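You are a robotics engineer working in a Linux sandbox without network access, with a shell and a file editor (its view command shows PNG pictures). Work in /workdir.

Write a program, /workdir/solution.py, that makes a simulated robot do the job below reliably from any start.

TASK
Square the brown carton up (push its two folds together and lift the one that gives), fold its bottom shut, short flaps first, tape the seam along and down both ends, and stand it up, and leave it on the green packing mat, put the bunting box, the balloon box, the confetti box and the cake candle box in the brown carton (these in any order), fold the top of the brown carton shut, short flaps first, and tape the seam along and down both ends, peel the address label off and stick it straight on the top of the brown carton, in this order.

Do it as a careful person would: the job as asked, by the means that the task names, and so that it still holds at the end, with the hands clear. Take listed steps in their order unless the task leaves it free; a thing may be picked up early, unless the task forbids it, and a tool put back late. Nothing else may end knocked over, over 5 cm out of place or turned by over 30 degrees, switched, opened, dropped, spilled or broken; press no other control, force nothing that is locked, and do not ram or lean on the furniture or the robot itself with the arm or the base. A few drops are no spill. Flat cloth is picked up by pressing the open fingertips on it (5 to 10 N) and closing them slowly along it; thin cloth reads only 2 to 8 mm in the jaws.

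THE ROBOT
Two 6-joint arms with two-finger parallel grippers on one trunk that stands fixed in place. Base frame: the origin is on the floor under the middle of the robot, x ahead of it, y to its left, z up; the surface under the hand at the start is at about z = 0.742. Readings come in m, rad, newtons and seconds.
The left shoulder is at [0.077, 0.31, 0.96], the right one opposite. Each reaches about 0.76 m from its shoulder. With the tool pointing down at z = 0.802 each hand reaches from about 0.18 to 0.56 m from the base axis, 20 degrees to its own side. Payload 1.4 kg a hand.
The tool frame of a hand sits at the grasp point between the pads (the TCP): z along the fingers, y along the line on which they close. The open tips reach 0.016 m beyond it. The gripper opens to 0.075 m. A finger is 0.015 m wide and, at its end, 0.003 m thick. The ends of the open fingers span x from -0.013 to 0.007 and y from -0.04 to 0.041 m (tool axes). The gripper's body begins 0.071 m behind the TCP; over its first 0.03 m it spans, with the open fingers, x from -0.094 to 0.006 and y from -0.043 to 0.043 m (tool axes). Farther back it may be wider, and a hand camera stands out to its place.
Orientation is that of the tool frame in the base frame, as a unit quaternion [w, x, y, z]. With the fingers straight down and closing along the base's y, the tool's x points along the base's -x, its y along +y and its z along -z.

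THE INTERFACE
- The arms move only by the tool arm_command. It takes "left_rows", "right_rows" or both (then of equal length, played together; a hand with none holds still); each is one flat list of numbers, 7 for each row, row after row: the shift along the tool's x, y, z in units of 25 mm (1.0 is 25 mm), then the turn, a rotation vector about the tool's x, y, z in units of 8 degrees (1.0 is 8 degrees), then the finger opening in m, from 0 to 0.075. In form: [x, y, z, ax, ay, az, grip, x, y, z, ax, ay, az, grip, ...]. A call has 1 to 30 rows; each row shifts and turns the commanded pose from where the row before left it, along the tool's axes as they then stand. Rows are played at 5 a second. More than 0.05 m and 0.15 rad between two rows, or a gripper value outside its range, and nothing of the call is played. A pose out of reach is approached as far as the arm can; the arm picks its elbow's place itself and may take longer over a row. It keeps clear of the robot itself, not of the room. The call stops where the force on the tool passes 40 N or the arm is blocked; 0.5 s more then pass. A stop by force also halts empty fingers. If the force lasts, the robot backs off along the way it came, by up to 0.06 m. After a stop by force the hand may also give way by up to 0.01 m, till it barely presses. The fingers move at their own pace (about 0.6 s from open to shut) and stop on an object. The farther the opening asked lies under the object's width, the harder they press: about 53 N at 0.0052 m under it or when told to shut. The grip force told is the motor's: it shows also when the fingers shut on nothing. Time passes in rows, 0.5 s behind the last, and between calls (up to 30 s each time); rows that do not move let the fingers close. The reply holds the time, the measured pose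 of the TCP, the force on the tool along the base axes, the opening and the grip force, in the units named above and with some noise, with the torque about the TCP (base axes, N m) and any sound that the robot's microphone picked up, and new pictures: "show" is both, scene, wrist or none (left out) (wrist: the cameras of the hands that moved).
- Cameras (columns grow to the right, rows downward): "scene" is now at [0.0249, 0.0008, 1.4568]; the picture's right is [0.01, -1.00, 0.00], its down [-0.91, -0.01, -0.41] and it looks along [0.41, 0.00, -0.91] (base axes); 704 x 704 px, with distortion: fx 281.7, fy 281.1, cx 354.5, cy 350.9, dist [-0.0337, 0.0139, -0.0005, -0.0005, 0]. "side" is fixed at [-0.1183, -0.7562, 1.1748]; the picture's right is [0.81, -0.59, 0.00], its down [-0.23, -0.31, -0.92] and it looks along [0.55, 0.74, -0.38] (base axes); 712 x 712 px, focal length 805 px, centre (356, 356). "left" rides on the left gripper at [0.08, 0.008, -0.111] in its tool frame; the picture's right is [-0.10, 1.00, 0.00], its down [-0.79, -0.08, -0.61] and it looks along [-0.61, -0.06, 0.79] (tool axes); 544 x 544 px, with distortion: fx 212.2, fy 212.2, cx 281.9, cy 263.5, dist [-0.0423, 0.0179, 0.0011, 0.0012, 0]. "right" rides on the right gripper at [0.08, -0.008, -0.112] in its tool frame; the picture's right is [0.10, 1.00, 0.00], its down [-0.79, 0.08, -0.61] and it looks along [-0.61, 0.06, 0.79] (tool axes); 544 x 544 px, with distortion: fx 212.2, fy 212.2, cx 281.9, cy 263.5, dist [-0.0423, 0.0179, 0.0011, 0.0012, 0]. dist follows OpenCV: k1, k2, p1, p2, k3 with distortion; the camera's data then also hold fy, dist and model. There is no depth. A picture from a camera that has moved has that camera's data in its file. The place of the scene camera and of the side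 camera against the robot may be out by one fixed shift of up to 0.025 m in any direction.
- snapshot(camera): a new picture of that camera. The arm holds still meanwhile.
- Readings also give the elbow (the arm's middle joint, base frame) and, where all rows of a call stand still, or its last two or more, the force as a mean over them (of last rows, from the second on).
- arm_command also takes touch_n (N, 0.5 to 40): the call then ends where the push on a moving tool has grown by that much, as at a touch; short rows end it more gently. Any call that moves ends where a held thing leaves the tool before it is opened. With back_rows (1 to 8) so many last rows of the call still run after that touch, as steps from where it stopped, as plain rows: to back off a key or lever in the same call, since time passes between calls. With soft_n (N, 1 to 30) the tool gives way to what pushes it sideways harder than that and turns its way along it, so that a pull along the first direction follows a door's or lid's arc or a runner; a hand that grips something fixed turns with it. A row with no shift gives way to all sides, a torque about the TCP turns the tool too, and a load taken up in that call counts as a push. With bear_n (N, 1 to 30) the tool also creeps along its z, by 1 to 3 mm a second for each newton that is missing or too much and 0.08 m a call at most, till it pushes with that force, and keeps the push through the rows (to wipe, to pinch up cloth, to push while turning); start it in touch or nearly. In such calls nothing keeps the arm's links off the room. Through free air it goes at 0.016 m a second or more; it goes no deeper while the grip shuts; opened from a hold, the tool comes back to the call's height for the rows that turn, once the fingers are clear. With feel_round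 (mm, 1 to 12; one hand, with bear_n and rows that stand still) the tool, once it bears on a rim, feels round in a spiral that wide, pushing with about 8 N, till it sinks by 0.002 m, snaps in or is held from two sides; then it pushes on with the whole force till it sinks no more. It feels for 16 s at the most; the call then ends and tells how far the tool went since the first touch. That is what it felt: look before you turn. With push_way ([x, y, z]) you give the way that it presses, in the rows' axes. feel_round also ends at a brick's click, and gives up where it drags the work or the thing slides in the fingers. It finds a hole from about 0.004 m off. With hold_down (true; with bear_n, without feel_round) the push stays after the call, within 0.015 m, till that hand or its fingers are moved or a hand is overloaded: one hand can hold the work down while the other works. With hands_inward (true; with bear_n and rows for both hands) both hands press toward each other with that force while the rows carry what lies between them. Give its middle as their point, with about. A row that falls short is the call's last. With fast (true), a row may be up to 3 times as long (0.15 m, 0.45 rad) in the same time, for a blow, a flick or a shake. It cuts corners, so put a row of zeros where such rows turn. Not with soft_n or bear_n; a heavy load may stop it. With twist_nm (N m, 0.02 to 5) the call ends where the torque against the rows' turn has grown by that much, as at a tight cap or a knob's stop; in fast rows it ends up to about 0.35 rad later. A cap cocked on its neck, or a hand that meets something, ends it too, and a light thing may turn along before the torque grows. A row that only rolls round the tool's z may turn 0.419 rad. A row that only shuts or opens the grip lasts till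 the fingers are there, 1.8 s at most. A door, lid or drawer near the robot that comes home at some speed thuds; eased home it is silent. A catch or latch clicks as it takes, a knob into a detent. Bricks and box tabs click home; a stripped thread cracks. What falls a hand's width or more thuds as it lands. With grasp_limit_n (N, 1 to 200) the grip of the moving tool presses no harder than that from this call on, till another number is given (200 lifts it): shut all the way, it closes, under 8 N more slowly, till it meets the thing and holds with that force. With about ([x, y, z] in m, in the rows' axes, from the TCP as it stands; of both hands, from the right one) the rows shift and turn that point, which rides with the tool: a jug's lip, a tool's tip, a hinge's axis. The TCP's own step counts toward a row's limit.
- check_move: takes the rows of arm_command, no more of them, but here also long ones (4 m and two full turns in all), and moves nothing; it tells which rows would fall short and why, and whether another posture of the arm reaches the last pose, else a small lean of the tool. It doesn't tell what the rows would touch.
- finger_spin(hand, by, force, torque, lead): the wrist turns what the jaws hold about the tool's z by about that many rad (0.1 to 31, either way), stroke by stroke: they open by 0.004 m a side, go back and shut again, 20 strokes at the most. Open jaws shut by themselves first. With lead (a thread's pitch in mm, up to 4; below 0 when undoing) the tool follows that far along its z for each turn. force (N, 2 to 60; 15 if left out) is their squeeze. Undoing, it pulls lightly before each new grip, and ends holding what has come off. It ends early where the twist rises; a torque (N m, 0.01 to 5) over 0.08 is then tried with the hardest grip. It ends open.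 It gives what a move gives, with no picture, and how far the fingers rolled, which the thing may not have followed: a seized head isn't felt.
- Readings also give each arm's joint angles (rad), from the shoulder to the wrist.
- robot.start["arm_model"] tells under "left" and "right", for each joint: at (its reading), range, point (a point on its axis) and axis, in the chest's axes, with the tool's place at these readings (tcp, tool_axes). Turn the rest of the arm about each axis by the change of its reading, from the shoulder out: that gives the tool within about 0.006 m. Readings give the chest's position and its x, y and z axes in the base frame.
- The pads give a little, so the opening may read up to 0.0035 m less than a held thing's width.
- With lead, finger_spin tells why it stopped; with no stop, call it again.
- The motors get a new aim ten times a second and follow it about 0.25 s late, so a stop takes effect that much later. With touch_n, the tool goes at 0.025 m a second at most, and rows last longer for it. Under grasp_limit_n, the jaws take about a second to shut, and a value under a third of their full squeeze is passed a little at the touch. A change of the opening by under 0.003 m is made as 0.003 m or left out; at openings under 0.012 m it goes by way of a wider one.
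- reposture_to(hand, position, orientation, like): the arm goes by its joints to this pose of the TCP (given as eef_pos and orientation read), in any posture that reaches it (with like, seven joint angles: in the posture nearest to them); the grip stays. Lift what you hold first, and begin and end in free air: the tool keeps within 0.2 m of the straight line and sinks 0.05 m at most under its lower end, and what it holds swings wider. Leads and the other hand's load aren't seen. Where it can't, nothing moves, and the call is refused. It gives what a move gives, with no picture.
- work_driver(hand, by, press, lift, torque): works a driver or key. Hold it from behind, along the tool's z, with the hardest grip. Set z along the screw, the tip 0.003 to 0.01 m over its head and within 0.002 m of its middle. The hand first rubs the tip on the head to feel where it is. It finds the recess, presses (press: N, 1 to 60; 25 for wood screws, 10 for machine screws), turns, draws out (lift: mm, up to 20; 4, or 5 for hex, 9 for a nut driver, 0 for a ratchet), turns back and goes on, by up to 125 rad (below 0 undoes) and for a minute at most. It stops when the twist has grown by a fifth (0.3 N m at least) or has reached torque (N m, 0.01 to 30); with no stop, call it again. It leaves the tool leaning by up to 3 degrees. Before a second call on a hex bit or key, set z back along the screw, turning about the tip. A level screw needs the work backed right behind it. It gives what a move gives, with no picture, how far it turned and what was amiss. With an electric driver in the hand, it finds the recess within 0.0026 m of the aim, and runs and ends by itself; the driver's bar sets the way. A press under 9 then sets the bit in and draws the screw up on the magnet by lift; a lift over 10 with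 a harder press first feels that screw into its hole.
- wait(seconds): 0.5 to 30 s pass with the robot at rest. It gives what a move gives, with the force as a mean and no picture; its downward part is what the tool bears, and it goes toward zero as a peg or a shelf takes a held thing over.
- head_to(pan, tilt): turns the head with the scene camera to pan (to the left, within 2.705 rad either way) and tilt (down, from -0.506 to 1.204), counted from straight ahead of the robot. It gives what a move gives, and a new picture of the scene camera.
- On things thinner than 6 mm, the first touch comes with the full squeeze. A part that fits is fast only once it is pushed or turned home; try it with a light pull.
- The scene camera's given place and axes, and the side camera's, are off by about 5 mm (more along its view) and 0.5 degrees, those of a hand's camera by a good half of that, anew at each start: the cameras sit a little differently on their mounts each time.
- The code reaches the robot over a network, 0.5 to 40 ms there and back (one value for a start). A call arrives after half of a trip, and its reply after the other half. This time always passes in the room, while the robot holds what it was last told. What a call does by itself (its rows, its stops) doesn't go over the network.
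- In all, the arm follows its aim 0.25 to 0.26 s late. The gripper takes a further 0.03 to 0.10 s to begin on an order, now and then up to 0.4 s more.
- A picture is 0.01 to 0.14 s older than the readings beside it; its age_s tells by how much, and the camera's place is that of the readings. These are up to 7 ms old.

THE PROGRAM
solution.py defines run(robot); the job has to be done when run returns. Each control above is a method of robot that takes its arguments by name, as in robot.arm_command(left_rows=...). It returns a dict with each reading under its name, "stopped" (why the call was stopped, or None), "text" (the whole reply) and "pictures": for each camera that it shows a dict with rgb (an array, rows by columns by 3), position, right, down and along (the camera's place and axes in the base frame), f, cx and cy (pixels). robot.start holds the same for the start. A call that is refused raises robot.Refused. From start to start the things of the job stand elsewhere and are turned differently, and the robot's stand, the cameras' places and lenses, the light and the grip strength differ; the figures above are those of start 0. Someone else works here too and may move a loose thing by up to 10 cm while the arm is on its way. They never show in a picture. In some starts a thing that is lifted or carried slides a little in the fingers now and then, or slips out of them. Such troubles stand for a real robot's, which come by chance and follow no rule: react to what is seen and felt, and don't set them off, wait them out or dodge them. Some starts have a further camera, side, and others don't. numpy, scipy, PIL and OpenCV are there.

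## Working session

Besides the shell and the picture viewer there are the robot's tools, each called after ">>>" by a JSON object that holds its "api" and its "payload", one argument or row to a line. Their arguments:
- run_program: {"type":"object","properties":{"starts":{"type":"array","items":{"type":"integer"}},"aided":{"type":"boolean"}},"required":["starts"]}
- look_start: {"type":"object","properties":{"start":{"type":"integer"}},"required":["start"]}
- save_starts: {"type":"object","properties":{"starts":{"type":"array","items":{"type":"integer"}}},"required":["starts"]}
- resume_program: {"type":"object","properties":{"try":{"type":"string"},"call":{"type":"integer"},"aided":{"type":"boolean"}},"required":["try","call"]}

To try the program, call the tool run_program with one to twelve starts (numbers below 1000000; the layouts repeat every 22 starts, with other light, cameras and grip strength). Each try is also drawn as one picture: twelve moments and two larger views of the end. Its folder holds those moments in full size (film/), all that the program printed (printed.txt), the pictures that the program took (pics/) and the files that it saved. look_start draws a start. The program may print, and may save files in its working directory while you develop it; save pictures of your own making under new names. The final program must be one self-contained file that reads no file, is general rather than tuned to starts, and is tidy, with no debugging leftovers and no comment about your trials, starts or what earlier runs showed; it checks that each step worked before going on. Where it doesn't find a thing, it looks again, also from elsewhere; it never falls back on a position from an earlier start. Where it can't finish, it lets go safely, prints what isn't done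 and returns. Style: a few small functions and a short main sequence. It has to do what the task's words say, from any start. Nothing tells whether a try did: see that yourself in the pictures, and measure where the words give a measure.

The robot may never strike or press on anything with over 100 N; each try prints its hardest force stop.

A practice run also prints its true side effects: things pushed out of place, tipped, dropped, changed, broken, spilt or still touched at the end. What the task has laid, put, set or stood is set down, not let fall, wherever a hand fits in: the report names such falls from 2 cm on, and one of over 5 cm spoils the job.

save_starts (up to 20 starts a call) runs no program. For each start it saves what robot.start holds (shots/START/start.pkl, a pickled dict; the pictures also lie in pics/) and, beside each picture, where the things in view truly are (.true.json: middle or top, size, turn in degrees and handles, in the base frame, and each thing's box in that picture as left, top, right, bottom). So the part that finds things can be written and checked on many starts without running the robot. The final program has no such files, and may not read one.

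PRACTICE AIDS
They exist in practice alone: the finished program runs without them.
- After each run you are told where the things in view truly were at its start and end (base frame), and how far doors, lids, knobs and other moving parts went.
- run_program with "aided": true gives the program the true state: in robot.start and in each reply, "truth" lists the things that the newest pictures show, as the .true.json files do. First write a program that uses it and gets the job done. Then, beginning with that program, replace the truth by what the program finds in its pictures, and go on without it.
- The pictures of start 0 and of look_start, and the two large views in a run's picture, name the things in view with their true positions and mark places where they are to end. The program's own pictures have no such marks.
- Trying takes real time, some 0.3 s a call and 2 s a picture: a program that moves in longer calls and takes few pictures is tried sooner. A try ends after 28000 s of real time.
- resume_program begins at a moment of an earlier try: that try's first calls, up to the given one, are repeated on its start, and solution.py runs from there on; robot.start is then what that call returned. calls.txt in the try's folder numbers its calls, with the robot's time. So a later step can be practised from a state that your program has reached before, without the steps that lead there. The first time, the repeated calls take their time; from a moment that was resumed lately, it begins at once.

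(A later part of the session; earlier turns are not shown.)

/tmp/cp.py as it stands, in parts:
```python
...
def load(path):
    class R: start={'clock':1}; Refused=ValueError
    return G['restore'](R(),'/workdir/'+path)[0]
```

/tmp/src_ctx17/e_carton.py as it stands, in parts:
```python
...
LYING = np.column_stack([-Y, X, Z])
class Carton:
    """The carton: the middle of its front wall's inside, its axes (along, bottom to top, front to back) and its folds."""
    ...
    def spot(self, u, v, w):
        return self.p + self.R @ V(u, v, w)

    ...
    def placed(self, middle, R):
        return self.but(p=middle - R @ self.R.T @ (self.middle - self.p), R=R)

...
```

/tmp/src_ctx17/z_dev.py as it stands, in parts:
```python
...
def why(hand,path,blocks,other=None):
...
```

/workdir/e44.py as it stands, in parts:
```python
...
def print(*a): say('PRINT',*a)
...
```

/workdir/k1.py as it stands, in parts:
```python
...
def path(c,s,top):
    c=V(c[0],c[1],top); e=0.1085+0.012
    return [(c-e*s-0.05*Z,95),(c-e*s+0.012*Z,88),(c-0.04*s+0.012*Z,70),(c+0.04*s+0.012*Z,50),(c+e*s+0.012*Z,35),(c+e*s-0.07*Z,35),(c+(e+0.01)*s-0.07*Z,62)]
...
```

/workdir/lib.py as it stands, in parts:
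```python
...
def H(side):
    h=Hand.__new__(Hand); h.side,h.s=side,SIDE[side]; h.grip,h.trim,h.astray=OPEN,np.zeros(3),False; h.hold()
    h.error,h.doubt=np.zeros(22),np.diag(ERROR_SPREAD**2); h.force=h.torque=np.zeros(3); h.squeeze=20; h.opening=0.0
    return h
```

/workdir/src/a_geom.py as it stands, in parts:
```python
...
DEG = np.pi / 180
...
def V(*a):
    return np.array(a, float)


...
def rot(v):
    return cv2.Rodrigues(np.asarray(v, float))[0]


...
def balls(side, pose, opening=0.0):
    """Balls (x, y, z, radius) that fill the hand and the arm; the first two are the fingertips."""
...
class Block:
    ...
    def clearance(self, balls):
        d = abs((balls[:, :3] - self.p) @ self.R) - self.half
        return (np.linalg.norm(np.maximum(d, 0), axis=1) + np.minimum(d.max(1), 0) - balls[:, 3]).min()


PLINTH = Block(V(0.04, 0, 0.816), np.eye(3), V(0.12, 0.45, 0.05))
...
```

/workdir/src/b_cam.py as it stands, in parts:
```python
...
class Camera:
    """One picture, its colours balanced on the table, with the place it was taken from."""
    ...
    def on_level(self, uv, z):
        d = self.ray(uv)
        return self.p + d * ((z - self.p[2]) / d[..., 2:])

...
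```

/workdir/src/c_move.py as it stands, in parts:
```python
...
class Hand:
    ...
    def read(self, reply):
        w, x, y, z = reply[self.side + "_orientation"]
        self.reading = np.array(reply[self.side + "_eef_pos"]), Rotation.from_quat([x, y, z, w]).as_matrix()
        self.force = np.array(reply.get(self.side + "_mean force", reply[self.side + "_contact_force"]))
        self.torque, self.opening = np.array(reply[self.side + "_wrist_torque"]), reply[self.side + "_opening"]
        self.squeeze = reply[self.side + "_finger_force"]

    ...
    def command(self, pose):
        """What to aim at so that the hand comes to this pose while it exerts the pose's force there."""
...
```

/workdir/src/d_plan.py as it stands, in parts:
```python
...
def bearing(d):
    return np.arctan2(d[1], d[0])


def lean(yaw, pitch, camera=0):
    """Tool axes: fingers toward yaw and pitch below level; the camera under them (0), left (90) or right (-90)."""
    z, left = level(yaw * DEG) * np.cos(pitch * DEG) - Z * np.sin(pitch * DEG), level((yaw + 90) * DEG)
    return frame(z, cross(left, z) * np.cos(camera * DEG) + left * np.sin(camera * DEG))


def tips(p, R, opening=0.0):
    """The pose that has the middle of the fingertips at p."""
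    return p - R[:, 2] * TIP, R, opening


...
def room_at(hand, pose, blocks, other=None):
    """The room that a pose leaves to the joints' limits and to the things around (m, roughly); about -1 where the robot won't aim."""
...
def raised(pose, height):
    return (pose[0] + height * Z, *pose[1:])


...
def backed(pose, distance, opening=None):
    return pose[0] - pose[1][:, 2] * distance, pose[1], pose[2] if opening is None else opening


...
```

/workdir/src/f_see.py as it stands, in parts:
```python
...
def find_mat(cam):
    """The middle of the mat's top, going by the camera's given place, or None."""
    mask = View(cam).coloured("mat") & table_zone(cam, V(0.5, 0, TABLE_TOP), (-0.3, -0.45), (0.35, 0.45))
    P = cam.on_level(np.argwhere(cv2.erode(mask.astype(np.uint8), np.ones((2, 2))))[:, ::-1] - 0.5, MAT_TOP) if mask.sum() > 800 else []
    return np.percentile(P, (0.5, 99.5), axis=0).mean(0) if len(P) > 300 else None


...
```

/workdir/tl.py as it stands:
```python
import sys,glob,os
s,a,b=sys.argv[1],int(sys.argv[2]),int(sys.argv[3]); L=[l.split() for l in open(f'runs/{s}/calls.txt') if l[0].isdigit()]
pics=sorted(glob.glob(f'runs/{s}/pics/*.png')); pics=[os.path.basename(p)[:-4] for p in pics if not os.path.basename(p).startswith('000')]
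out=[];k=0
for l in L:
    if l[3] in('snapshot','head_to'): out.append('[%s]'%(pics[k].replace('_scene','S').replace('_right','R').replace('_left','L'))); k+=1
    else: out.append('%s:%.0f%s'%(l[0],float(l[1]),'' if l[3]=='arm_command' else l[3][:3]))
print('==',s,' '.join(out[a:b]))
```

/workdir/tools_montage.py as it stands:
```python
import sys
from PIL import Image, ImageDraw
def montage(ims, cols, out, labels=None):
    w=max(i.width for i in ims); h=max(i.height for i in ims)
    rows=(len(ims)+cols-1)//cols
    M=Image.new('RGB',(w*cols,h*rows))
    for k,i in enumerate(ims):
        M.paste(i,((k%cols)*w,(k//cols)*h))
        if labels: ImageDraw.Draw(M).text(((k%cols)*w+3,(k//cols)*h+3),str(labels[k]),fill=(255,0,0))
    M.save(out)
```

```bash
cd /workdir && sed -n 27,75p runs/105_start69/log.txt | cut -c1-220; sed -n '100,150p' runs/105_start69/trace.txt | cut -c1-170; cat src/a_geom.py | sed -n 60,171p
```

```text
> raise_flap
   confirm 0.001
[74] fit [0.484 0.019 0.748] 116 skew 2 [-32] misfit 0.002 | guess d [-1  0  0] yaw -0.2 skew 0.0 flaps [0]
== cp 04 call 74
> shift
   confirm 0.001
[84] fit [0.483 0.1   0.748] 90 skew 2 [-31] misfit 0.003 | guess d [-3  1  0] yaw -0.3 skew 0.0 flaps [-1]
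== cp 05 call 84
> fold_walls
[92] folded L [0.372 0.105 0.755] [-2. -1. 15.] R [0.48  0.057 0.905] [-1. -3.  3.] 
[98] fit [0.483 0.111 0.767] 93 skew 16 [-31] misfit 0.006 | guess d [ 0  0 17] yaw -3.0 skew 14.5 flaps [-1]
== cp 06 call 98
> fold_walls
[106] folded L [0.373 0.105 0.754] [-3. -2. 16.] R [0.478 0.066 0.895] [ 0. -3. -1.] 
[112] fit [0.483 0.119 0.789] 93 skew 35 [-31] misfit 0.005 | guess d [ 0 -1 -5] yaw 0.3 skew -4.1 flaps [0]
== cp 07 call 112
> shift
   confirm 0.009
[122] fit [0.473 0.021 0.785] 91 skew 32 [-34] misfit 0.004 | guess d [ 7 -3  4] yaw -0.5 skew 3.4 flaps [3]
== cp 08 call 122
> fold_walls
   [125] text: left hand out of reach, approached as far as the arm can: row 2 (row 2: the arm would meet the robot's body; short by 0.008 m and 0.0 rad)
PRINT a move fell short: looking again
!! trouble a move fell short ['square_up', 'g', 'fold_walls', 'move', 'move', 'play', 'play']
[134] fit [0.473 0.021 0.785] 91 skew 32 [-34] misfit 0.003 | guess d [0 0 0] yaw -0.1 skew -0.0 flaps [0]
== cp 09 call 134
> fold_walls
   [137] text: left hand out of reach, approached as far as the arm can: row 2 (row 2: the arm would meet the robot's body; short by 0.006 m and 0.0 rad)
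PRINT a move fell short: looking again
!! trouble a move fell short ['square_up', 'g', 'fold_walls', 'move', 'move', 'play', 'play']
[146] fit [0.473 0.021 0.785] 91 skew 32 [-34] misfit 0.004 | guess d [0 0 0] yaw 0.0 skew 0.0 flaps [0]
== cp 10 call 146
> fold_walls
   [149] text: left hand out of reach, approached as far as the arm can: row 2 (row 2: the arm would meet the robot's body; short by 0.006 m and 0.0 rad)
PRINT a move fell short: looking again
!! trouble a move fell short ['square_up', 'g', 'fold_walls', 'move', 'move', 'play', 'play']
[158] fit [0.473 0.021 0.785] 91 skew 31 [-34] misfit 0.004 | guess d [0 0 0] yaw -0.0 skew 0.3 flaps [0]
== cp 11 call 158
> fold_walls
[166] folded L [0.361 0.12  0.755] [-1. -1. 12.] R [0.47  0.064 0.848] [ -2. -14.  12.] 
   [168] text: left hand out of reach, approached as far as the arm can: row 5 (row 5: the arm would meet the robot's body; short by 0.006 m and 0.0 rad)
PRINT a move fell short: looking again
!! trouble a move fell short ['square_up', 'g', 'fold_walls', 'move', 'move', 'play', 'play']
[177] fit [0.473 0.069 0.819] 91 skew 78 [-31] misfit 0.005 | guess d [  0 -48 -34] yaw -0.3 skew -46.6 flaps [-3]
== cp 12 call 177
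DONE
100 198s square_up/fold_walls/travel rows22 | L tip [341 108 778] f [0 0 0] o 0.0000 
101 201s square_up/fold_walls rows8 | L tip [385 103 744] f [-4 -2 16] o 0.0000 
102 202s square_up/fold_walls/settle rows2 | R tip [496 -94 747] f [ 0 -1  0] o 0.0000 
103 202s square_up/fold_walls/settle rows2 | R tip [495 -92 745] f [1 0 0] o 0.0000 
104 209s square_up/fold_walls rows29 | R tip [484  74 883] f [ 0 -3 -1] o 0.0000 
105 0s square_up/fold_walls/tell snapshot side 
106 0s square_up/fold_walls/tell snapshot scene 
107 213s square_up/fold_walls rows16 | R tip [ 498 -102  774] f [1 1 0] o 0.0000 
108 214s square_up/fold_walls rows6 | L tip [343 106 777] f [ 1  0 -1] o 0.0000 
109 220s park/travel rows22 | L tip [200 499 972] f [0 0 0] o 0.0000 
110 223s park/travel rows14 | R tip [ 200 -500  970] f [0 0 0] o 0.0000 
111 0s see/head_view snapshot scene 
112 0s see/seen_log snapshot side 
113 231s shift/take_flap/travel rows19 | L tip [364 105 885] f [-1  0  1] o 0.0379 
114 0s take_flap/confirm/head_view snapshot scene 
115 232s square_up/shift/take_flap rows3 | L tip [398 107 852] f [-1  1  1] o 0.0379 
116 235s shift/take_flap/grip rows2 | L tip [400 106 851] f [0 0 0] o 0.0029 
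117 238s square_up/shift/lead rows13 | L tip [400  10 862] f [ 0 -1  1] o 0.0029 
118 239s shift/lead/grip rows2 | L tip [400  11 861] f [0 0 0] o 0.0298 
119 240s square_up/shift/lead rows3 | L tip [367   7 887] f [0 0 0] o 0.0298 
120 246s park/travel rows21 | L tip [200 498 974] f [1 1 0] o 0.0298 
121 0s see/head_view snapshot scene 
122 0s see/seen_log snapshot side 
123 252s square_up/fold_walls/travel rows12 | R tip [ 473 -180  820] f [-1  0  1] o 0.0000 
124 258s square_up/fold_walls/travel rows23 | L tip [328 120 780] f [-1  2  1] o 0.0000 
125 259s square_up/fold_walls rows9 | L tip [337 120 767] f [-1  0  1] o 0.0000 
126 260s withdraw/retreat rows3 | L tip [338 119 768] f [0 0 1] o 0.0150 
127 262s withdraw/retreat rows6 | L tip [337 121 827] f [ 0  1 -1] o 0.0150 
128 263s withdraw/retreat rows3 | R tip [ 472 -176  818] f [0 0 0] o 0.0150 
129 265s withdraw/retreat rows5 | R tip [ 460 -216  845] f [1 0 0] o 0.0150 
130 269s withdraw/park/travel rows19 | L tip [197 498 972] f [ 0 -1  0] o 0.0150 
131 270s withdraw/park/reset reposture_to 
132 273s withdraw/park/travel rows11 | R tip [ 202 -498  973] f [-1  0 -1] o 0.0150 
133 0s see/head_view snapshot scene 
134 0s see/seen_log snapshot side 
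135 280s square_up/fold_walls/travel rows12 | R tip [ 476 -185  825] f [1 0 0] o 0.0000 
136 286s square_up/fold_walls/travel rows23 | L tip [328 124 781] f [0 1 1] o 0.0000 
137 286s square_up/fold_walls rows9 | L tip [337 121 767] f [-1  0  1] o 0.0000 
138 288s withdraw/retreat rows3 | L tip [337 122 767] f [ 0  0 -1] o 0.0150 
139 289s withdraw/retreat rows6 | L tip [337 120 827] f [ 0  0 -2] o 0.0150 
140 290s withdraw/retreat rows3 | R tip [ 477 -185  824] f [0 0 0] o 0.0150 
141 292s withdraw/retreat rows5 | R tip [ 461 -224  852] f [ 0  0 -1] o 0.0150 
142 297s withdraw/park/travel rows19 | L tip [200 499 974] f [ 1  0 -1] o 0.0150 
143 297s withdraw/park/reset reposture_to 
144 300s withdraw/park/travel rows11 | R tip [ 203 -498  973] f [ 0  0 -1] o 0.0150 
145 0s see/head_view snapshot scene 
146 0s see/seen_log snapshot side 
147 307s square_up/fold_walls/travel rows12 | R tip [ 475 -184  823] f [0 1 0] o 0.0000 
148 313s square_up/fold_walls/travel rows23 | L tip [329 122 782] f [0 0 0] o 0.0000 
149 314s square_up/fold_walls rows9 | L tip [338 121 766] f [-1  0  1] o 0.0000 
150 315s withdraw/retreat rows3 | L tip [338 121 766] f [0 0 0] o 0.0150 
    """The tool axes with the fingers along z and the camera's side toward x."""
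    z = unit(z)
    x = unit(x - z * (x @ z))
    return np.column_stack([x, cross(z, x), z])


def between(a, b, t):
    return a[0] + (b[0] - a[0]) * t, a[1] @ rot(rotvec(a[1].T @ b[1]) * t)


# ---------------------------------------------------------------- arm kinematics

LOW = V(-2.583, -1.536, 0.035, -1.536, 0.035, -2.059)
HIGH = V(2.583, 2.059, 3.054, 1.536, 3.107, 2.059)
UPPER, FORE, REACH = 0.264, np.hypot(0.245, 0.06), 0.511
GIVE = 1 / V(340, 380, 300, 13.8, 14.2, 10.8)
FLEX = V(0.001, 0.001, 0.001, 0.011, 0.007, 0.007)
CAMERA = V(0.08, 0, -0.111)


def shoulder(side):
    return V(0.06, 0.3 * SIDE[side], 0.96)


def joints_for(side, p, R):
    """The six joint angles for a tool pose, and the room left to the nearest limit."""
    w = p - 0.1662 * R[:, 2] - 0.044 * R[:, 0] - shoulder(side)
    yaw = np.arctan2(w[1], w[0])
    A = rot(-yaw * Z) @ R
    swing, pitch = np.arcsin(np.clip(A[1, 2], -1, 1)), np.arctan2(-A[2, 2], A[0, 2])
    B = rot(-swing * Z) @ rot(-pitch * Y) @ A
    r, z = np.hypot(w[0], w[1]) - 0.02 - 0.074 * np.cos(pitch), w[2] + 0.074 * np.sin(pitch)
    spare = REACH - np.hypot(r, z)
    r, z, d = V(r, z, np.hypot(r, z)) * min(1, REACH / np.hypot(r, z))
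    lift = np.arctan2(r, z) - np.arccos(np.clip((UPPER**2 + d * d - FORE**2) / (2 * UPPER * d), -1, 1))
    fore = np.arctan2(UPPER * np.cos(lift) - z, r - UPPER * np.sin(lift)) + np.arctan2(0.06, 0.245)
    q = V(yaw, lift, fore - lift + np.pi / 2, pitch - fore, swing + np.pi / 2, np.arctan2(B[2, 1], B[1, 1]))
    return q, min((q - LOW).min(), (HIGH - q).min(), spare * 8)


def chain(side, q):
    """The tool's pose for six joint angles, with a point on each joint's axis and the axes."""
    links = [(Z, 0, 0.02 * X), (Y, 0, UPPER * Z), (Y, np.pi / 2, V(0.245, 0, 0.06)),
             (Y, 0, 0.074 * X), (Z, np.pi / 2, 0 * X), (X, 0, 0 * X)]
    p, R, points, axes = shoulder(side), np.eye(3), [], []
    for angle, (axis, zero, link) in zip(q, links):
        points.append(p)
        axes.append(R @ axis)
        R = R @ rot(axis * (angle - zero))
        p = p + R @ link
    R = R @ rot(Y * np.pi / 2)
    return p + R @ V(0.044, 0, 0.1662), R, np.array(points), np.array(axes)


def error_terms(side, p, R):
    """How joint offsets, sag, the arm's seat and the camera's seat each shift and turn the tool."""
    _, _, P, A = chain(side, joints_for(side, p, R)[0])
    J = np.vstack([cross(A, p - P).T, A.T])
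    masses = [((P[1] + P[2]) / 2, 1.0, 1), ((P[2] + P[3]) / 2, 0.9, 2), (P[4], 0.5, 3), (P[4] + R[:, 2] * 0.06, 0.8, 5)]
    load = [sum(cross(c - P[i], -9.8 * m * Z) @ A[i] for c, m, k in masses if k >= i) for i in range(6)]
    seat, lens = np.eye(6), np.kron(np.eye(2), R)
    seat[:3, 3:] = cross(np.eye(3), p - P[0]).T
    lens[:3, 3:] = cross(R.T, -R @ CAMERA).T
    return np.hstack([J, (J * load)[:, 1:5], seat, lens])


ERROR_MEAN = np.r_[np.zeros(6), 0.001, 0.0, 0.011, 0.007, np.zeros(12)]
ERROR_SPREAD = np.r_[0.015, 0.015, 0.02, 0.03, 0.03, 0.03, 0.001, 0.001, 0.004, 0.006,
                     0.012, 0.012, 0.004, 0.01, 0.01, 0.012, [0.002] * 3, [0.005] * 3]


# ---------------------------------------------------------------- the room that an arm takes

FINGER = np.array([(0, 0.002, 0.013, 0.004), (-0.004, 0.003, 0, 0.007), (0, 0.005, -0.02, 0.007), (-0.025, 0.005, -0.02, 0.007),
                   (-0.002, 0.008, -0.04, 0.009), (-0.045, 0.008, -0.04, 0.009), (-0.002, 0.015, -0.057, 0.009),
                   (-0.045, 0.015, -0.057, 0.009), (-0.087, 0.015, -0.057, 0.009)])
PALM = np.array([(x, y, -0.074, 0.013) for x in (-0.005, -0.045, -0.085) for y in (-0.031, 0, 0.031)]
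                + [(-0.044, 0, z, 0.031) for z in (-0.1, -0.13, -0.165)]
                + [(0.015, 0, -0.122, 0.008), (0.045, 0, -0.122, 0.008), (0.087, 0, -0.12, 0.019)])


def balls(side, pose, opening=0.0):
    """Balls (x, y, z, radius) that fill the hand and the arm; the first two are the fingertips."""
    p, R = pose
    fingers = np.stack([(FINGER + [0, opening / 2, 0, 0]) * [1, s, 1, 1] for s in (1, -1)], 1).reshape(-1, 4)
    hand = np.vstack([fingers, PALM])
    _, _, P, A = chain(side, joints_for(side, p, R)[0])
    arm = [(*(P[4] + A[4] * 0.06), 0.04), (*(P[4] + (P[3] - P[4]) * 0.6), 0.036), (*P[3], 0.045), (*P[2], 0.05)]
    bend = P[2] + cross(unit(P[3] - P[2]), A[2]) * 0.06
    arm += [(*(bend + (P[3] - bend) * t), 0.036) for t in (0.1, 0.3, 0.5, 0.7, 0.85)]
    return np.vstack([np.column_stack([p + hand[:, :3] @ R.T, hand[:, 3]]), arm])


CORNERS = np.array(list(product((-1.0, 1.0), repeat=3)))


class Block:
    """A box in the room: its middle, its axes and its half sizes."""

    def __init__(self, p, R, half):
        self.p, self.R, self.half = np.asarray(p, float), R, np.asarray(half, float)

    def points(self, shares):
        return self.p + (shares * self.half) @ self.R.T

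    def clearance(self, balls):
        d = abs((balls[:, :3] - self.p) @ self.R) - self.half
        return (np.linalg.norm(np.maximum(d, 0), axis=1) + np.minimum(d.max(1), 0) - balls[:, 3]).min()


PLINTH = Block(V(0.04, 0, 0.816), np.eye(3), V(0.12, 0.45, 0.05))
TABLE = Block(V(0.6, 0, 0.64), np.eye(3), V(0.5, 1, 0.1))
```

```bash
cd /workdir && cat lib.py | head -40; cat k18.py; sed -n 1,80p scan.py
```

```text
"dev: the sources as a module"
import glob as _glob
for _f in sorted(_glob.glob('/workdir/src/[a-y]_*.py')): exec(compile(open(_f).read(),_f,'exec'))
np.set_printoptions(precision=3,suppress=True,linewidth=170)
def say(*a): pass
def tell(*a,**k): pass
def wrist_log(*a): pass
def seen_log(*a): pass
def step_log(*a): pass
def gun_log(*a): pass
import traceback
def H(side):
    h=Hand.__new__(Hand); h.side,h.s=side,SIDE[side]; h.grip,h.trim,h.astray=OPEN,np.zeros(3),False; h.hold()
    h.error,h.doubt=np.zeros(22),np.diag(ERROR_SPREAD**2); h.force=h.torque=np.zeros(3); h.squeeze=20; h.opening=0.0
    return h
from scan import *
import pickle,sys,traceback,time
from multiprocessing import Pool
LAY=pickle.load(open('LAY.pkl','rb')); lib.head_view=lambda r:0; lib.shows_tape=lambda *a:True; lib.shows_label=lambda v,l:(l.p[2]>0.83)==lib.LAB[0]; lib.LAB=[0]; _pe=lib.peel; lib.peel=lambda *a:(_pe(*a),lib.LAB.__setitem__(0,1)); lib.see=lambda rig,c,*a,**k:c; lib.confirm=lambda *a:0; lib.check_grip=lambda *a:0; lib.reach_for=lambda rig,h,n,p,b:(rig.travel(h,raised(p,0.06),b),np.zeros(3))[1]
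Dry.routes='-r' in sys.argv
_sd=lib.set_down
def sd(rig,h,p,b): rig.last=p; _sd(rig,h,p,b)
lib.set_down=sd
def one(i):
    lib.LAB[0]=0; d=LAY[i]; rig=Dry(d['mat']); rig.things={k:(lib.Feeder if k=="feeder" else Block)(*b) if k!="gun" else lib.Gun(*b[:2]) for k,b in d['things'].items()}; rig.gun_home=rig.things['gun']; rig.stowed={}; rig.troubled=rig.peels=0; c=Carton(*d['carton']); out=[]; t0=time.time()
    for what,(st,n) in lib.STAGES.items():
        NOTES.clear(); k=0
        try:
            while (e:=st(rig,c)) is not None:
                c=e; k+=1; assert k<n,what
                for h in rig.hands: park(rig,h,c)
                for nm in BOXES:
                    if nm not in rig.things and nm not in rig.stowed: p,R=rig.last[:2]; rig.things[nm]=Block(V(*p[:2],0.74+BOXES[nm][2]/2),rot(bearing(cross(R[:,1],Z))*Z),BOXES[nm]/2)
        except Failed as e: out.append('FAIL %s: %s %s %s'%(what,e,[f.name for f in traceback.extract_tb(sys.exc_info()[2])][2:],NOTES[-1:])); break
        bad=[(round(v*1000),t.split(' ')[0]) for v,t in NOTES if v<0.002 and 'label' not in what and not('closing' in what and t.startswith('r:blk') and v>-0.007) and v>-0.5]
        out.append('%d'%k+(' %s'%bad if bad else ''))
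    return '%d %s %.0fs '%(i,d['mat'][:2],time.time()-t0)+'; '.join(out)
with Pool(2) as p:
    for r in p.imap(one,[int(a) for a in sys.argv[1:] if a[0]!='-'] or range(22)): print(r,flush=True)
"dev: kinematic feasibility of the steps"
import lib
from lib import *
NOTES=[]
def _say(*a):
    if a[0].strip() in('choose',): NOTES.append((float(a[2]),a[1][0]+':'+str(a[-1]).split(',')[0]))
    if a[0].strip() in('stow',): NOTES.append((float(a[2]),str(a[3]).split(',')[0]+'|'+a[5].split(',')[0]))
lib.say=_say; lib.tell=lambda *a,**k:None; lib.gun_log=lib.tell; lib.NAMES=(); lib.red_in_hand=lambda r:np.ones(1,bool)
src=open('/workdir/src/z_dev.py').read(); exec(src[src.index('def why('):src.index('_move=Rig')],lib.__dict__)
class Dry(Rig):
    routes=False
    def __init__(s,mat):
        s.left,s.right=s.hands=[H('left'),H('right')]; s.mat=V(*mat); s.things={}; s.heard=set(); s.strips={BOTTOM:3,TOP:3}; s.whole_strip=True
        for h in s.hands: h.aim=h.reading=parked(h); h.opening=0.003; h.force=np.zeros(3)
    def play(s,tracks,**o):
        for h,t in tracks.items(): h.aim=h.reading=t[-1][0]; h.grip=h.opening=t[-1][1]
    def move(s,paths,**o):
        Rig.move(s,paths,**o)
        for h,p in paths.items(): h.force=-p[-1][3][:3] if len(p[-1])>3 else 0*Z; h.reading=p[-1][:2]
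    def travel(s,h,goal,blocks=()):
        if s.routes: return Rig.travel(s,h,goal,blocks)
        if h.room(goal[:2])<0: raise Failed('travel goal')
        h.aim=h.reading=goal[:2]; h.grip=goal[2]
    def grip(s,h,o,**k): h.grip=o; return {35:0.003,200:0.022}.get(k.get('grasp_limit_n'),o)
    def settle(s,poses,**k): s.move({h:[p] for h,p in poses.items()})
_ch=lib.choose_hand
def choose_hand(ways,blocks,hands,enough=0.025):
    n=len(NOTES)
    try: return _ch(ways,blocks,hands,enough)
    finally: del NOTES[n:]
lib.choose_hand=choose_hand
def trial(f):
    NOTES.clear()
    try: f()
    except Failed as e: return '   X %-14s'%(min(NOTES)[1].split()[0] if NOTES and min(NOTES)[0]<-0.01 else str(e)[2:16])
    m=min(NOTES+[(0.01,'')]); return '%4d %-14s'%(m[0]*1000,(m[1].split() or [''])[0][:14] if m[0]<0.006 else '')
def stand(x,y,psi,end):
    c=Carton(V(0,0,0),LYING,90*DEG)
    if end==TOP:
        for w in WALLS: c.flaps[w,BOTTOM]=90*DEG
    else: c.flaps['back',BOTTOM]=-31*DEG
    return c.placed(V(x,y,0.8685 if end==BOTTOM else 0.794),standing(psi*DEG,end))
def table(title,f,xs,ys):
    from multiprocessing import Pool
    global _f; _f=f
    with Pool(os.cpu_count()) as p: r=p.map(_one,[(x,y) for x in xs for y in ys])
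    print('##',title,' y=',ys)
    for n,x in enumerate(xs): print('%.3f'%x,*r[n*len(ys):(n+1)*len(ys)])
import os
def _one(a): return trial(lambda:_f(*a))
```

```bash
cd /workdir && cat > k40.py <<'E'
from scan import *
L=H('left')
for x in (0.465,0.473,0.48):
  c=Carton(V(0,0,0),LYING,32*DEG); c=c.placed(V(x,0.021,0.785),LYING)
  u,v,_=c.R.T
  for pitch in (38,44):
    for turn in (5,15,25,35):
        pin=tips(c.spot(-0.035,-0.098,0.001),lean(bearing(v)/DEG-turn,pitch,90))
        way=[backed(pin,0.055),(pin[0]-0.032*v+0.014*Z,*pin[1:]),raised(pin,0.005),pin]
        print(x,pitch,turn,[round(room_at(L,p,())*1000) for p in way],[round(PLINTH.clearance(balls('left',L.command(p)))*1000) for p in way],lib.why(L,way,()))
E
python3 k40.py; sed -n 1,101p src/e_carton.py
```

```text
0.465 38 5 [-1000, -1001, 17, 13] [0, -1, 17, 13] plinth/ball29@1 -0.001, table/ball18@3 0.028
0.465 38 15 [-1001, -1005, 8, 4] [-1, -5, 8, 4] plinth/ball29@1 -0.005, table/ball18@3 0.028
0.465 38 25 [1, -1003, 3, -1001] [1, -3, 3, -1] plinth/ball29@1 -0.003, J3@0 0.015, table/ball18@3 0.028
0.465 38 35 [5, -1001, 2, -1002] [8, -1, 2, -2] plinth/ball35@3 -0.002, J3@0 0.005, table/ball18@3 0.028
0.465 44 5 [25, 15, 38, 34] [25, 15, 38, 35] plinth/ball29@1 0.015
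0.465 44 15 [23, 12, 31, 28] [23, 12, 31, 28] plinth/ball29@1 0.012
0.465 44 25 [25, 12, 27, 23] [25, 12, 27, 23] plinth/ball29@1 0.012, J3@0 0.026
0.465 44 35 [16, 17, 26, 22] [30, 17, 26, 22] J3@0 0.016, plinth/ball29@1 0.017
0.473 38 5 [5, 7, 20, 16] [5, 7, 20, 16] plinth/ball29@0 0.005, table/ball18@3 0.028
0.473 38 15 [4, 3, 11, 7] [4, 3, 11, 7] plinth/ball29@1 0.003, table/ball18@3 0.028
0.473 38 25 [7, 2, 6, 2] [7, 2, 6, 2] plinth/ball34@1 0.002, J3@0 0.018, table/ball18@3 0.028
0.473 38 35 [8, 1, 5, 1] [14, 1, 5, 1] plinth/ball34@1 0.001, J3@0 0.008, table/ball18@3 0.028
0.473 44 5 [30, 22, 39, 34] [30, 22, 43, 39] plinth/ball29@1 0.022
0.473 44 15 [28, 19, 35, 31] [28, 19, 35, 31] plinth/ball29@1 0.019
0.473 44 25 [29, 20, 31, 26] [30, 20, 31, 26] plinth/ball29@1 0.020, J3@0 0.029
0.473 44 35 [20, 23, 30, 26] [36, 23, 30, 26] J3@0 0.020, plinth/ball34@1 0.023
0.48 38 5 [11, 13, 23, 19] [11, 13, 23, 19] plinth/ball29@0 0.011, table/ball18@3 0.028
0.48 38 15 [9, 7, 14, 10] [9, 7, 14, 10] plinth/ball34@1 0.007, table/ball18@3 0.028
0.48 38 25 [12, 4, 9, 5] [12, 4, 9, 5] plinth/ball34@1 0.004, J3@0 0.021, table/ball18@3 0.028
0.48 38 35 [12, 4, 9, 5] [20, 4, 9, 5] plinth/ball34@1 0.004, J3@0 0.012, table/ball18@3 0.028
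0.48 44 5 [35, 29, 39, 34] [35, 29, 47, 43] plinth/ball29@1 0.029
0.48 44 15 [33, 26, 39, 34] [33, 26, 39, 35] plinth/ball29@1 0.026
0.48 44 25 [32, 26, 34, 30] [35, 26, 34, 30] plinth/ball34@1 0.026
0.48 44 35 [23, 26, 34, 30] [42, 26, 34, 30] J3@0 0.023, plinth/ball34@1 0.026


# ---------------------------------------------------------------- the carton

LONG, WIDE, TALL, BOARD, FLAP = 0.21, 0.15, 0.101, 0.0035, 0.076
WALLS = ("front", "right", "back", "left")
BOTTOM, TOP = -1, 1
LYING = np.column_stack([-Y, X, Z])


class Carton:
    """The carton: the middle of its front wall's inside, its axes (along, bottom to top, front to back) and its folds."""

    def __init__(self, p, R, skew=2 * DEG, flaps=None):
        self.p, self.R, self.skew = np.asarray(p, float), R, skew
        self.flaps = flaps or {(wall, end): 0.0 for wall in WALLS for end in (BOTTOM, TOP)}

    def but(self, **changes):
        other = copy.copy(self)
        other.flaps = dict(self.flaps)
        vars(other).update(changes)
        return other

    def spot(self, u, v, w):
        return self.p + self.R @ V(u, v, w)

    @property
    def middle(self):
        return self.spot(WIDE / 2 * np.cos(self.skew), 0, WIDE / 2 * np.sin(self.skew))

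    @property
    def top(self):
        return self.middle + (TALL + BOARD) / 2 * Z

    def placed(self, middle, R):
        return self.but(p=middle - R @ self.R.T @ (self.middle - self.p), R=R)

    def wall(self, name):
        """The wall as a block: its x runs round the carton, its z points inward."""
        side, k = WIDE * V(np.cos(self.skew), 0, np.sin(self.skew)), WALLS.index(name)
        corners = [-X * LONG / 2, X * LONG / 2, X * LONG / 2 + side, -X * LONG / 2 + side]
        a, b = corners[k], corners[(k + 1) % 4]
        along = unit(b - a)
        inward = cross(along, Y)
        return Block(self.spot(*((a + b) / 2 - inward * BOARD / 2)), self.R @ np.column_stack([along, Y, inward]),
                     V(np.linalg.norm(b - a) / 2, TALL / 2 - BOARD * (k % 2), BOARD / 2))

    def facing(self, way):
        return min(WALLS, key=lambda name: self.wall(name).R[:, 2] @ way)

    @property
    def seam(self):
        """The way along the carton that leads to the robot's left."""
        return self.R[:, 0] * np.sign(self.R[1, 0])

    @property
    def near(self):
        return self.facing(cross(Z, self.seam))

    @property
    def far(self):
        return self.facing(cross(self.seam, Z))

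    def folded(self, name, angle):
        return self.but(flaps={**self.flaps, (name, self.upper): angle})

    def shut(self, end):
        return min(self.flaps[wall, end] for wall in WALLS) > 78 * DEG

    def sprung(self):
        """The carton as it stands if the long flaps that were shut on top of it spring up."""
        if abs(self.R[2, 1]) < 0.5 or not self.shut(self.upper):
            return self
        return self.folded(self.near, 45 * DEG).folded(self.far, 45 * DEG)

    @property
    def rigid(self):
        """Whether shut flaps at one end keep it square."""
        return self.shut(BOTTOM) or self.shut(TOP)

    def like(self, other, within, turn=6 * DEG):
        return np.linalg.norm((self.p - other.p)[:2]) < within and np.linalg.norm(rotvec(self.R @ other.R.T)) < turn

    @property
    def upper(self):
        return TOP if self.R[2, 1] > 0 else BOTTOM

    def on_flap(self, name, end, angle=None):
        """The middle of the flap's crease, the way to its free edge, and the way that it folds."""
        wall, angle = self.wall(name), self.flaps[name, end] if angle is None else angle
        out, inward = wall.R[:, 1] * end, wall.R[:, 2]
        return (wall.p + out * wall.half[1], out * np.cos(angle) + inward * np.sin(angle),
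                inward * np.cos(angle) - out * np.sin(angle))

    def flap(self, name, end):
        crease, out, inward = self.on_flap(name, end)
        return Block(crease + out * FLAP / 2, np.column_stack([cross(out, inward), out, inward]),
                     V(self.wall(name).half[0] - 0.003, FLAP / 2, BOARD / 2))

    def blocks(self):
        return [self.wall(name) for name in WALLS] + [self.flap(*key) for key in self.flaps]
```

```bash
cd /workdir && cat runs/10[24]_start*/printed.txt | sort | uniq -c | sort -rn | head -20; cat mont.py; ls runs/104_start66/pics | tail -12; ls runs/104_start63/pics | tail -12; ls runs/104_start59/pics | tail -5; python3 - <<'E'
import json
for t in json.load(open('/workdir/shots/0/pics/000_scene.true.json')) if __import__('os').path.exists('/workdir/shots/0/pics/000_scene.true.json') else []:
    if 'gun' in str(t): print(t)
E
ls shots | head -30
```

```text
     37 the gun doesn't show: looking again
     23 there is no room for the right hand: looking again
     14 a move was stopped: looking again
     12 the carton isn't between the hands: looking again
      8 the gun has slid in the fingers: looking again
      8 a move fell short: looking again
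      7 neither hand has room: looking again
      4 the fingers missed the flap: looking again
      3 Stopped, because too many tries. Not done: closing and taping its bottom; standing it up on the mat; putting the boxes in; closing and taping its top; sticking the label on; putting the gun back.
      2 the balloon box has moved: looking again
      2 Stopped, because too many tries. Not done: standing it up on the mat; putting the boxes in; closing and taping its top; sticking the label on; putting the gun back.
      1 the right flap doesn't go down: looking again
      1 the confetti box has moved: looking again
      1 Stopped, because too many tries. Not done: closing and taping its top; sticking the label on; putting the gun back.
      1 Stopped, because the carton doesn't show as it should. Not done: squaring the carton up; closing and taping its bottom; standing it up on the mat; putting the boxes in; closing and taping its top; sticking the label on; putting the gun back.
#!/usr/bin/env python3
"""mont.py out cols size files...  (file may end in @x0,y0,x1,y1)"""
import sys
from PIL import Image, ImageDraw
out,cols,size=sys.argv[1],int(sys.argv[2]),int(sys.argv[3]); ims=[];L=[]
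for f in sys.argv[4:]:
    f,_,c=f.partition('@'); i=Image.open(f).convert('RGB')
    if c: i=i.crop(tuple(map(int,c.split(','))))
    ims.append(i.resize((size,int(size*i.height/i.width)),Image.LANCZOS)); L.append(f.split('/')[-1][:-4])
from tools_montage import montage
montage(ims,cols,out,L)
500_scene.json
500_scene.png
501_scene.json
501_scene.png
502_scene.json
502_scene.png
503_scene.json
503_scene.png
504_scene.json
504_scene.png
505_scene.json
505_scene.png
468_scene.json
468_scene.png
469_scene.json
469_scene.png
470_scene.json
470_scene.png
471_scene.json
471_scene.png
472_scene.json
472_scene.png
473_scene.json
473_scene.png
617_scene.png
618_scene.json
618_scene.png
619_scene.json
619_scene.png
0
1
10
11
12
13
14
15
16
17
18
19
2
20
21
22
23
24
25
3
4
5
6
7
8
9
```

```bash
cd /workdir && grep -l "gun" runs/10[24]_start*/printed.txt; ls shots/0 shots/0/pics; python3 - <<'E'
import json,glob
for f in glob.glob('/workdir/shots/0/pics/*.true.json')+glob.glob('/workdir/shots/0/*.true.json'):
    d=json.load(open(f))
    for t in (d if isinstance(d,list) else d.get('things',d.values())):
        if 'gun' in str(t): print(f,t)
E
python3 tl.py 104_start66 280 300 2>/dev/null | head -40; ls runs/104_start66/pics | grep right | tail -8
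```

```text
runs/102_start48/printed.txt
runs/102_start52/printed.txt
runs/102_start54/printed.txt
runs/104_start59/printed.txt
runs/104_start61/printed.txt
runs/104_start63/printed.txt
runs/104_start66/printed.txt
runs/104_start69/printed.txt
runs/104_start70/printed.txt
shots/0:
pics
start.pkl

shots/0/pics:
000_left.json
000_left.png
000_left.true.json
000_right.json
000_right.png
000_right.true.json
000_scene.json
000_scene.png
000_scene.true.json
000_side.json
000_side.png
000_side.true.json
== 104_start66 [315S] [316S] [317S] [318S] [319S] [320S] [321S] [322S] [323S] [324S] [325S] [326S] [327S] [328S] [329S] [330S] [331S] [332S] [333S] [334S]
053_right.json
053_right.png
171_right.json
171_right.png
277_right.json
277_right.png
280_right.json
280_right.png
```

```bash
cd /workdir && for s in 52 54; do echo == $s; cat runs/102_start$s/printed.txt; done; echo; cat runs/104_start61/printed.txt; grep -l "gun" shots/*/pics/*.true.json | head -3; python3 - <<'E'
import json,glob
for f in sorted(glob.glob('/workdir/shots/1*/pics/*.true.json'))[:12]:
    s=open(f).read()
    if 'tape gun' in s:
        d=json.loads(s); L=d if isinstance(d,list) else [v for v in d.values() if isinstance(v,list)][0]
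        print(f,[t for t in L if 'gun' in str(t)]); break
E
./mont.py m.png 3 540 runs/104_start66/pics/171_right.png runs/104_start66/pics/277_right.png runs/104_start66/pics/280_right.png runs/104_start66/pics/296_scene.png@440,270,640,470 runs/104_start63/pics/275_scene.png@420,200,620,400 runs/104_start66/pics/053_right.png
```

```text
== 52
a move fell short: looking again
the carton isn't between the hands: looking again
the carton isn't between the hands: looking again
the carton isn't between the hands: looking again
the carton isn't between the hands: looking again
the carton isn't between the hands: looking again
the carton isn't between the hands: looking again
the carton isn't between the hands: looking again
the carton isn't between the hands: looking again
Stopped, because too many tries. Not done: standing it up on the mat; putting the boxes in; closing and taping its top; sticking the label on; putting the gun back.
== 54
the confetti box has moved: looking again
the carton isn't between the hands: looking again
neither hand has room: looking again
neither hand has room: looking again
neither hand has room: looking again
neither hand has room: looking again
neither hand has room: looking again
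neither hand has room: looking again
neither hand has room: looking again
Stopped, because too many tries. Not done: standing it up on the mat; putting the boxes in; closing and taping its top; sticking the label on; putting the gun back.

a move was stopped: looking again
the gun has slid in the fingers: looking again
shots/18/pics/000_left.true.json
shots/18/pics/000_right.true.json
shots/18/pics/000_scene.true.json
```

View /workdir/m.png

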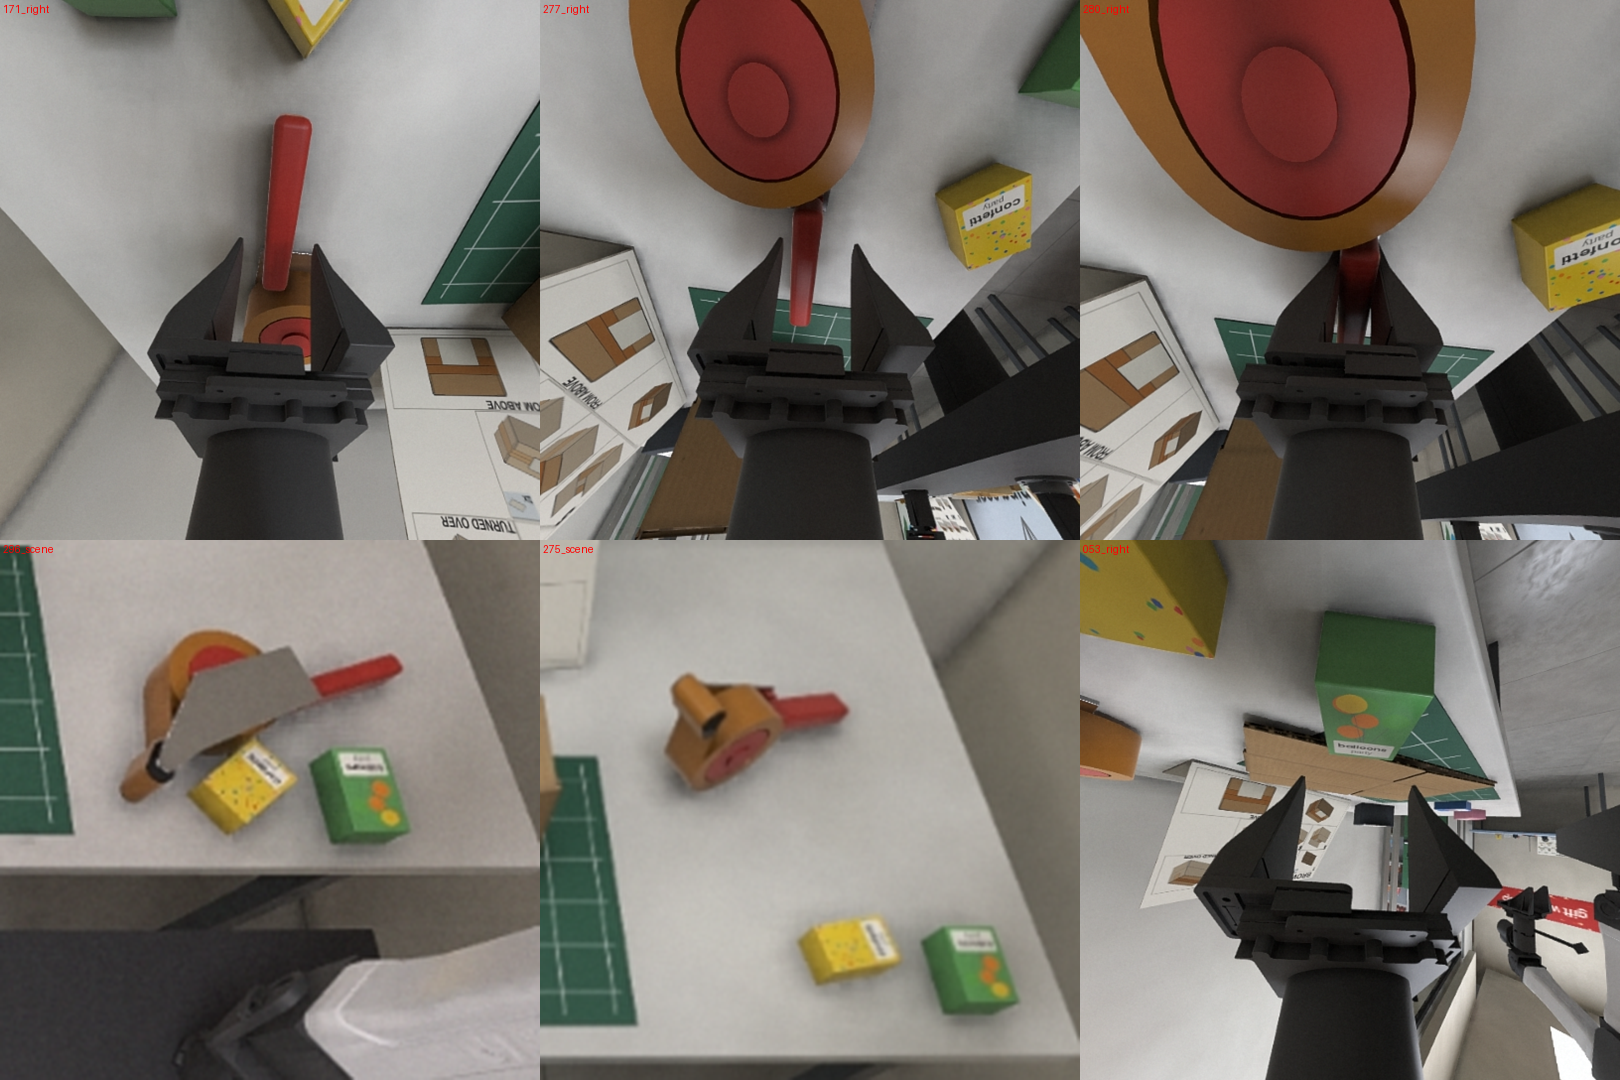

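```bash
cd /workdir && cat src/b_cam.py | sed -n 1,60p; cat runs/104_start66/pics/296_scene.json; grep -h -A0 "tape gun" shots/18/pics/000_scene.true.json | cut -c1-100; python3 - <<'E'
import json
d=json.load(open('/workdir/shots/18/pics/000_scene.true.json'))
print(type(d), list(d)[:5] if isinstance(d,dict) else '')
L=d if isinstance(d,list) else d.get('things')
print([t for t in L if 'gun' in str(t)])
E
ls runs/104_start66/pics | grep side | tail -3; ls runs/104_start66/ runs/104_start66/film; ls runs/104_start63/film; cat runs/104_start59/pics/$(ls runs/104_start59/pics | grep scene.json | tail -1)
```

```text
# ---------------------------------------------------------------- cameras

class Camera:
    """One picture, its colours balanced on the table, with the place it was taken from."""

    def __init__(self, shot):
        self.rgb = shot["rgb"]
        self.p = np.array(shot["position"], float)
        self.R = Rotation.from_matrix(np.column_stack([shot["right"], shot["down"], shot["along"]])).as_matrix()
        self.f, self.c = V(shot["f"], shot.get("fy", shot["f"])), V(shot["cx"], shot["cy"])
        self.k = np.array(shot.get("dist", [0] * 5), float)
        some = self.rgb[::4, ::4].reshape(-1, 3).astype(np.float32)
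        grey = some[(np.ptp(some, axis=1) < 0.45 * some.mean(1)) & (some.max(1) < 252)]
        white = np.median(grey[grey.min(1) >= np.percentile(grey.min(1), 85)], 0)
        self.image = self.rgb.astype(np.float32) / white

    def pixel(self, P):
        Q = (np.asarray(P, float) - self.p) @ self.R
        depth = np.maximum(Q[..., 2], 1e-3)
        x, y = np.clip(Q[..., 0] / depth, -3, 3), np.clip(Q[..., 1] / depth, -3, 3)
        k, r = self.k, x * x + y * y
        g = 1 + r * (k[0] + r * (k[1] + r * k[4]))
        return np.stack([x * g + 2 * k[2] * x * y + k[3] * (r + 2 * x * x),
                         y * g + k[2] * (r + 2 * y * y) + 2 * k[3] * x * y], -1) * self.f + self.c

    def ray(self, uv):
        uv = np.asarray(uv, float)
        K = np.array([[self.f[0], 0, self.c[0]], [0, self.f[1], self.c[1]], [0, 0, 1]])
        xy = cv2.undistortPoints(uv.reshape(-1, 1, 2), K, self.k).reshape(uv.shape)
        return np.concatenate([xy, np.ones(xy.shape[:-1] + (1,))], -1) @ self.R.T

    def on_level(self, uv, z):
        d = self.ray(uv)
        return self.p + d * ((z - self.p[2]) / d[..., 2:])

    def moved(self, x, pivot):
        cam, R = copy.copy(self), rot(x[3:6])
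        cam.R, cam.p = R @ self.R, pivot + R @ (self.p - pivot) + x[:3]
        return cam


def sample(image, uv):
    """The image's values at these pixels; nan outside it."""
    flat = uv.reshape(len(uv), -1, 2).astype(np.float32)
    out = cv2.remap(image, flat[..., 0], flat[..., 1], cv2.INTER_LINEAR, borderValue=(np.nan,) * 4)
    return out.reshape(uv.shape[:-1] + image.shape[2:])


# ---------------------------------------------------------------- the mat as a measuring grid

MAT, MAT_TOP, TABLE_TOP = V(0.16, 0.22), 0.742, 0.74


def mat_green(image):
    r, g, b = np.moveaxis(cv2.blur(image, (3, 3)), -1, 0)
    return (g > 1.2 * r) & (g > 0.98 * b) & (b > 0.92 * r) & (g > 0.14) & (g < 0.75)


{"position": [0.0251, 0.0, 1.4569], "right": [-0.0005, -1.0, 0.0], "down": [-0.9133, 0.0005, -0.4072], "along": [0.4072, -0.0002, -0.9133], "f": 313.5, "cx": 354.5, "cy": 350.9, "fy": 312.9, "dist": [-0.0337, 0.0139, -0.0005, -0.0005, 0], "model": "radial", "age_s": 0.142}{"time_s": 0.0, "things": [{"name": "brown carton", "centre": [0.413, -0.004, 0.744], "size": [0.21,
<class 'dict'> ['time_s', 'things']
[{'name': 'red tape gun', 'centre': [0.573, -0.387, 0.769], 'size': [0.307, 0.125, 0.058], 'yaw': 29.0, 'tilt': 0, 'foot_top_z': [0.74, 0.798], 'handles': [[0.499, -0.448, 0.769]], 'box': [488, 263, 562, 341]}]
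000_side.json
000_side.png
runs/104_start66/:
calls.txt
film
film.png
pics
printed.txt
solution.py

runs/104_start66/film:
00_0s.png
01_722s.png
02_752s.png
03_759s.png
04_771s.png
05_781s.png
06_788s.png
07_793s.png
08_802s.png
09_803s.png
10_807s.png
11_807s.png
00_0s.png
01_680s.png
02_706s.png
03_726s.png
04_733s.png
05_744s.png
06_751s.png
07_756s.png
08_759s.png
09_765s.png
10_769s.png
11_771s.png
{"position": [0.0254, 0.0001, 1.4571], "right": [0.0008, -1.0, 0.0], "down": [-0.9122, -0.0007, -0.4098], "along": [0.4098, 0.0003, -0.9122], "f": 270.5, "cx": 354.5, "cy": 350.9, "fy": 269.9, "dist": [-0.0337, 0.0139, -0.0005, -0.0005, 0], "model": "radial", "age_s": 0.049}
```

```bash
cd /workdir && cat > k41.py <<'E'
from lib import *
import json
from PIL import Image
def cam_of(f):
    d=json.load(open(f+'.json')); d['rgb']=np.array(Image.open(f+'.png').convert('RGB')); return Camera(d)
def placed(f):
    cam=cam_of(f); mat=find_mat(cam); return cam,mat
if __name__=='__main__':
    cam,mat=placed('runs/104_start66/pics/296_scene'); print(mat)
    px=lambda a:(V(*a)-(0,540))/2.7+(440,270)-0.5
    R=rot(109*DEG*Z)@rot(np.pi*X); p=V(0.407,-0.447,0.767)
    for n,a,z in [('c',(290,647),.795),('c',(320,700),.795),('c',(165,768),.795),('c',(158,757),.795),('c',(195,678),.795),('handle end',(398,660),.78),('roll',(218,676),.789),('roller',(160,770),.79)]:
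        print(n,((cam.on_level(px(a),z)-p)@R).round(3))
E
python3 k41.py; ./mont.py m.png 2 800 runs/104_start66/pics/296_scene.png@475,290,600,375 runs/104_start63/pics/275_scene.png@455,235,545,305 shots/18/pics/000_side.png shots/18/pics/000_right.png
```

```text
[ 0.429 -0.052  0.742]
c [-0.039  0.015 -0.028]
c [-0.034 -0.042 -0.028]
c [ 0.133 -0.054 -0.028]
c [ 0.134 -0.043 -0.028]
c [ 0.062  0.015 -0.028]
handle end [-0.142 -0.026 -0.013]
roll [ 0.036  0.012 -0.022]
roller [ 0.135 -0.053 -0.023]
```

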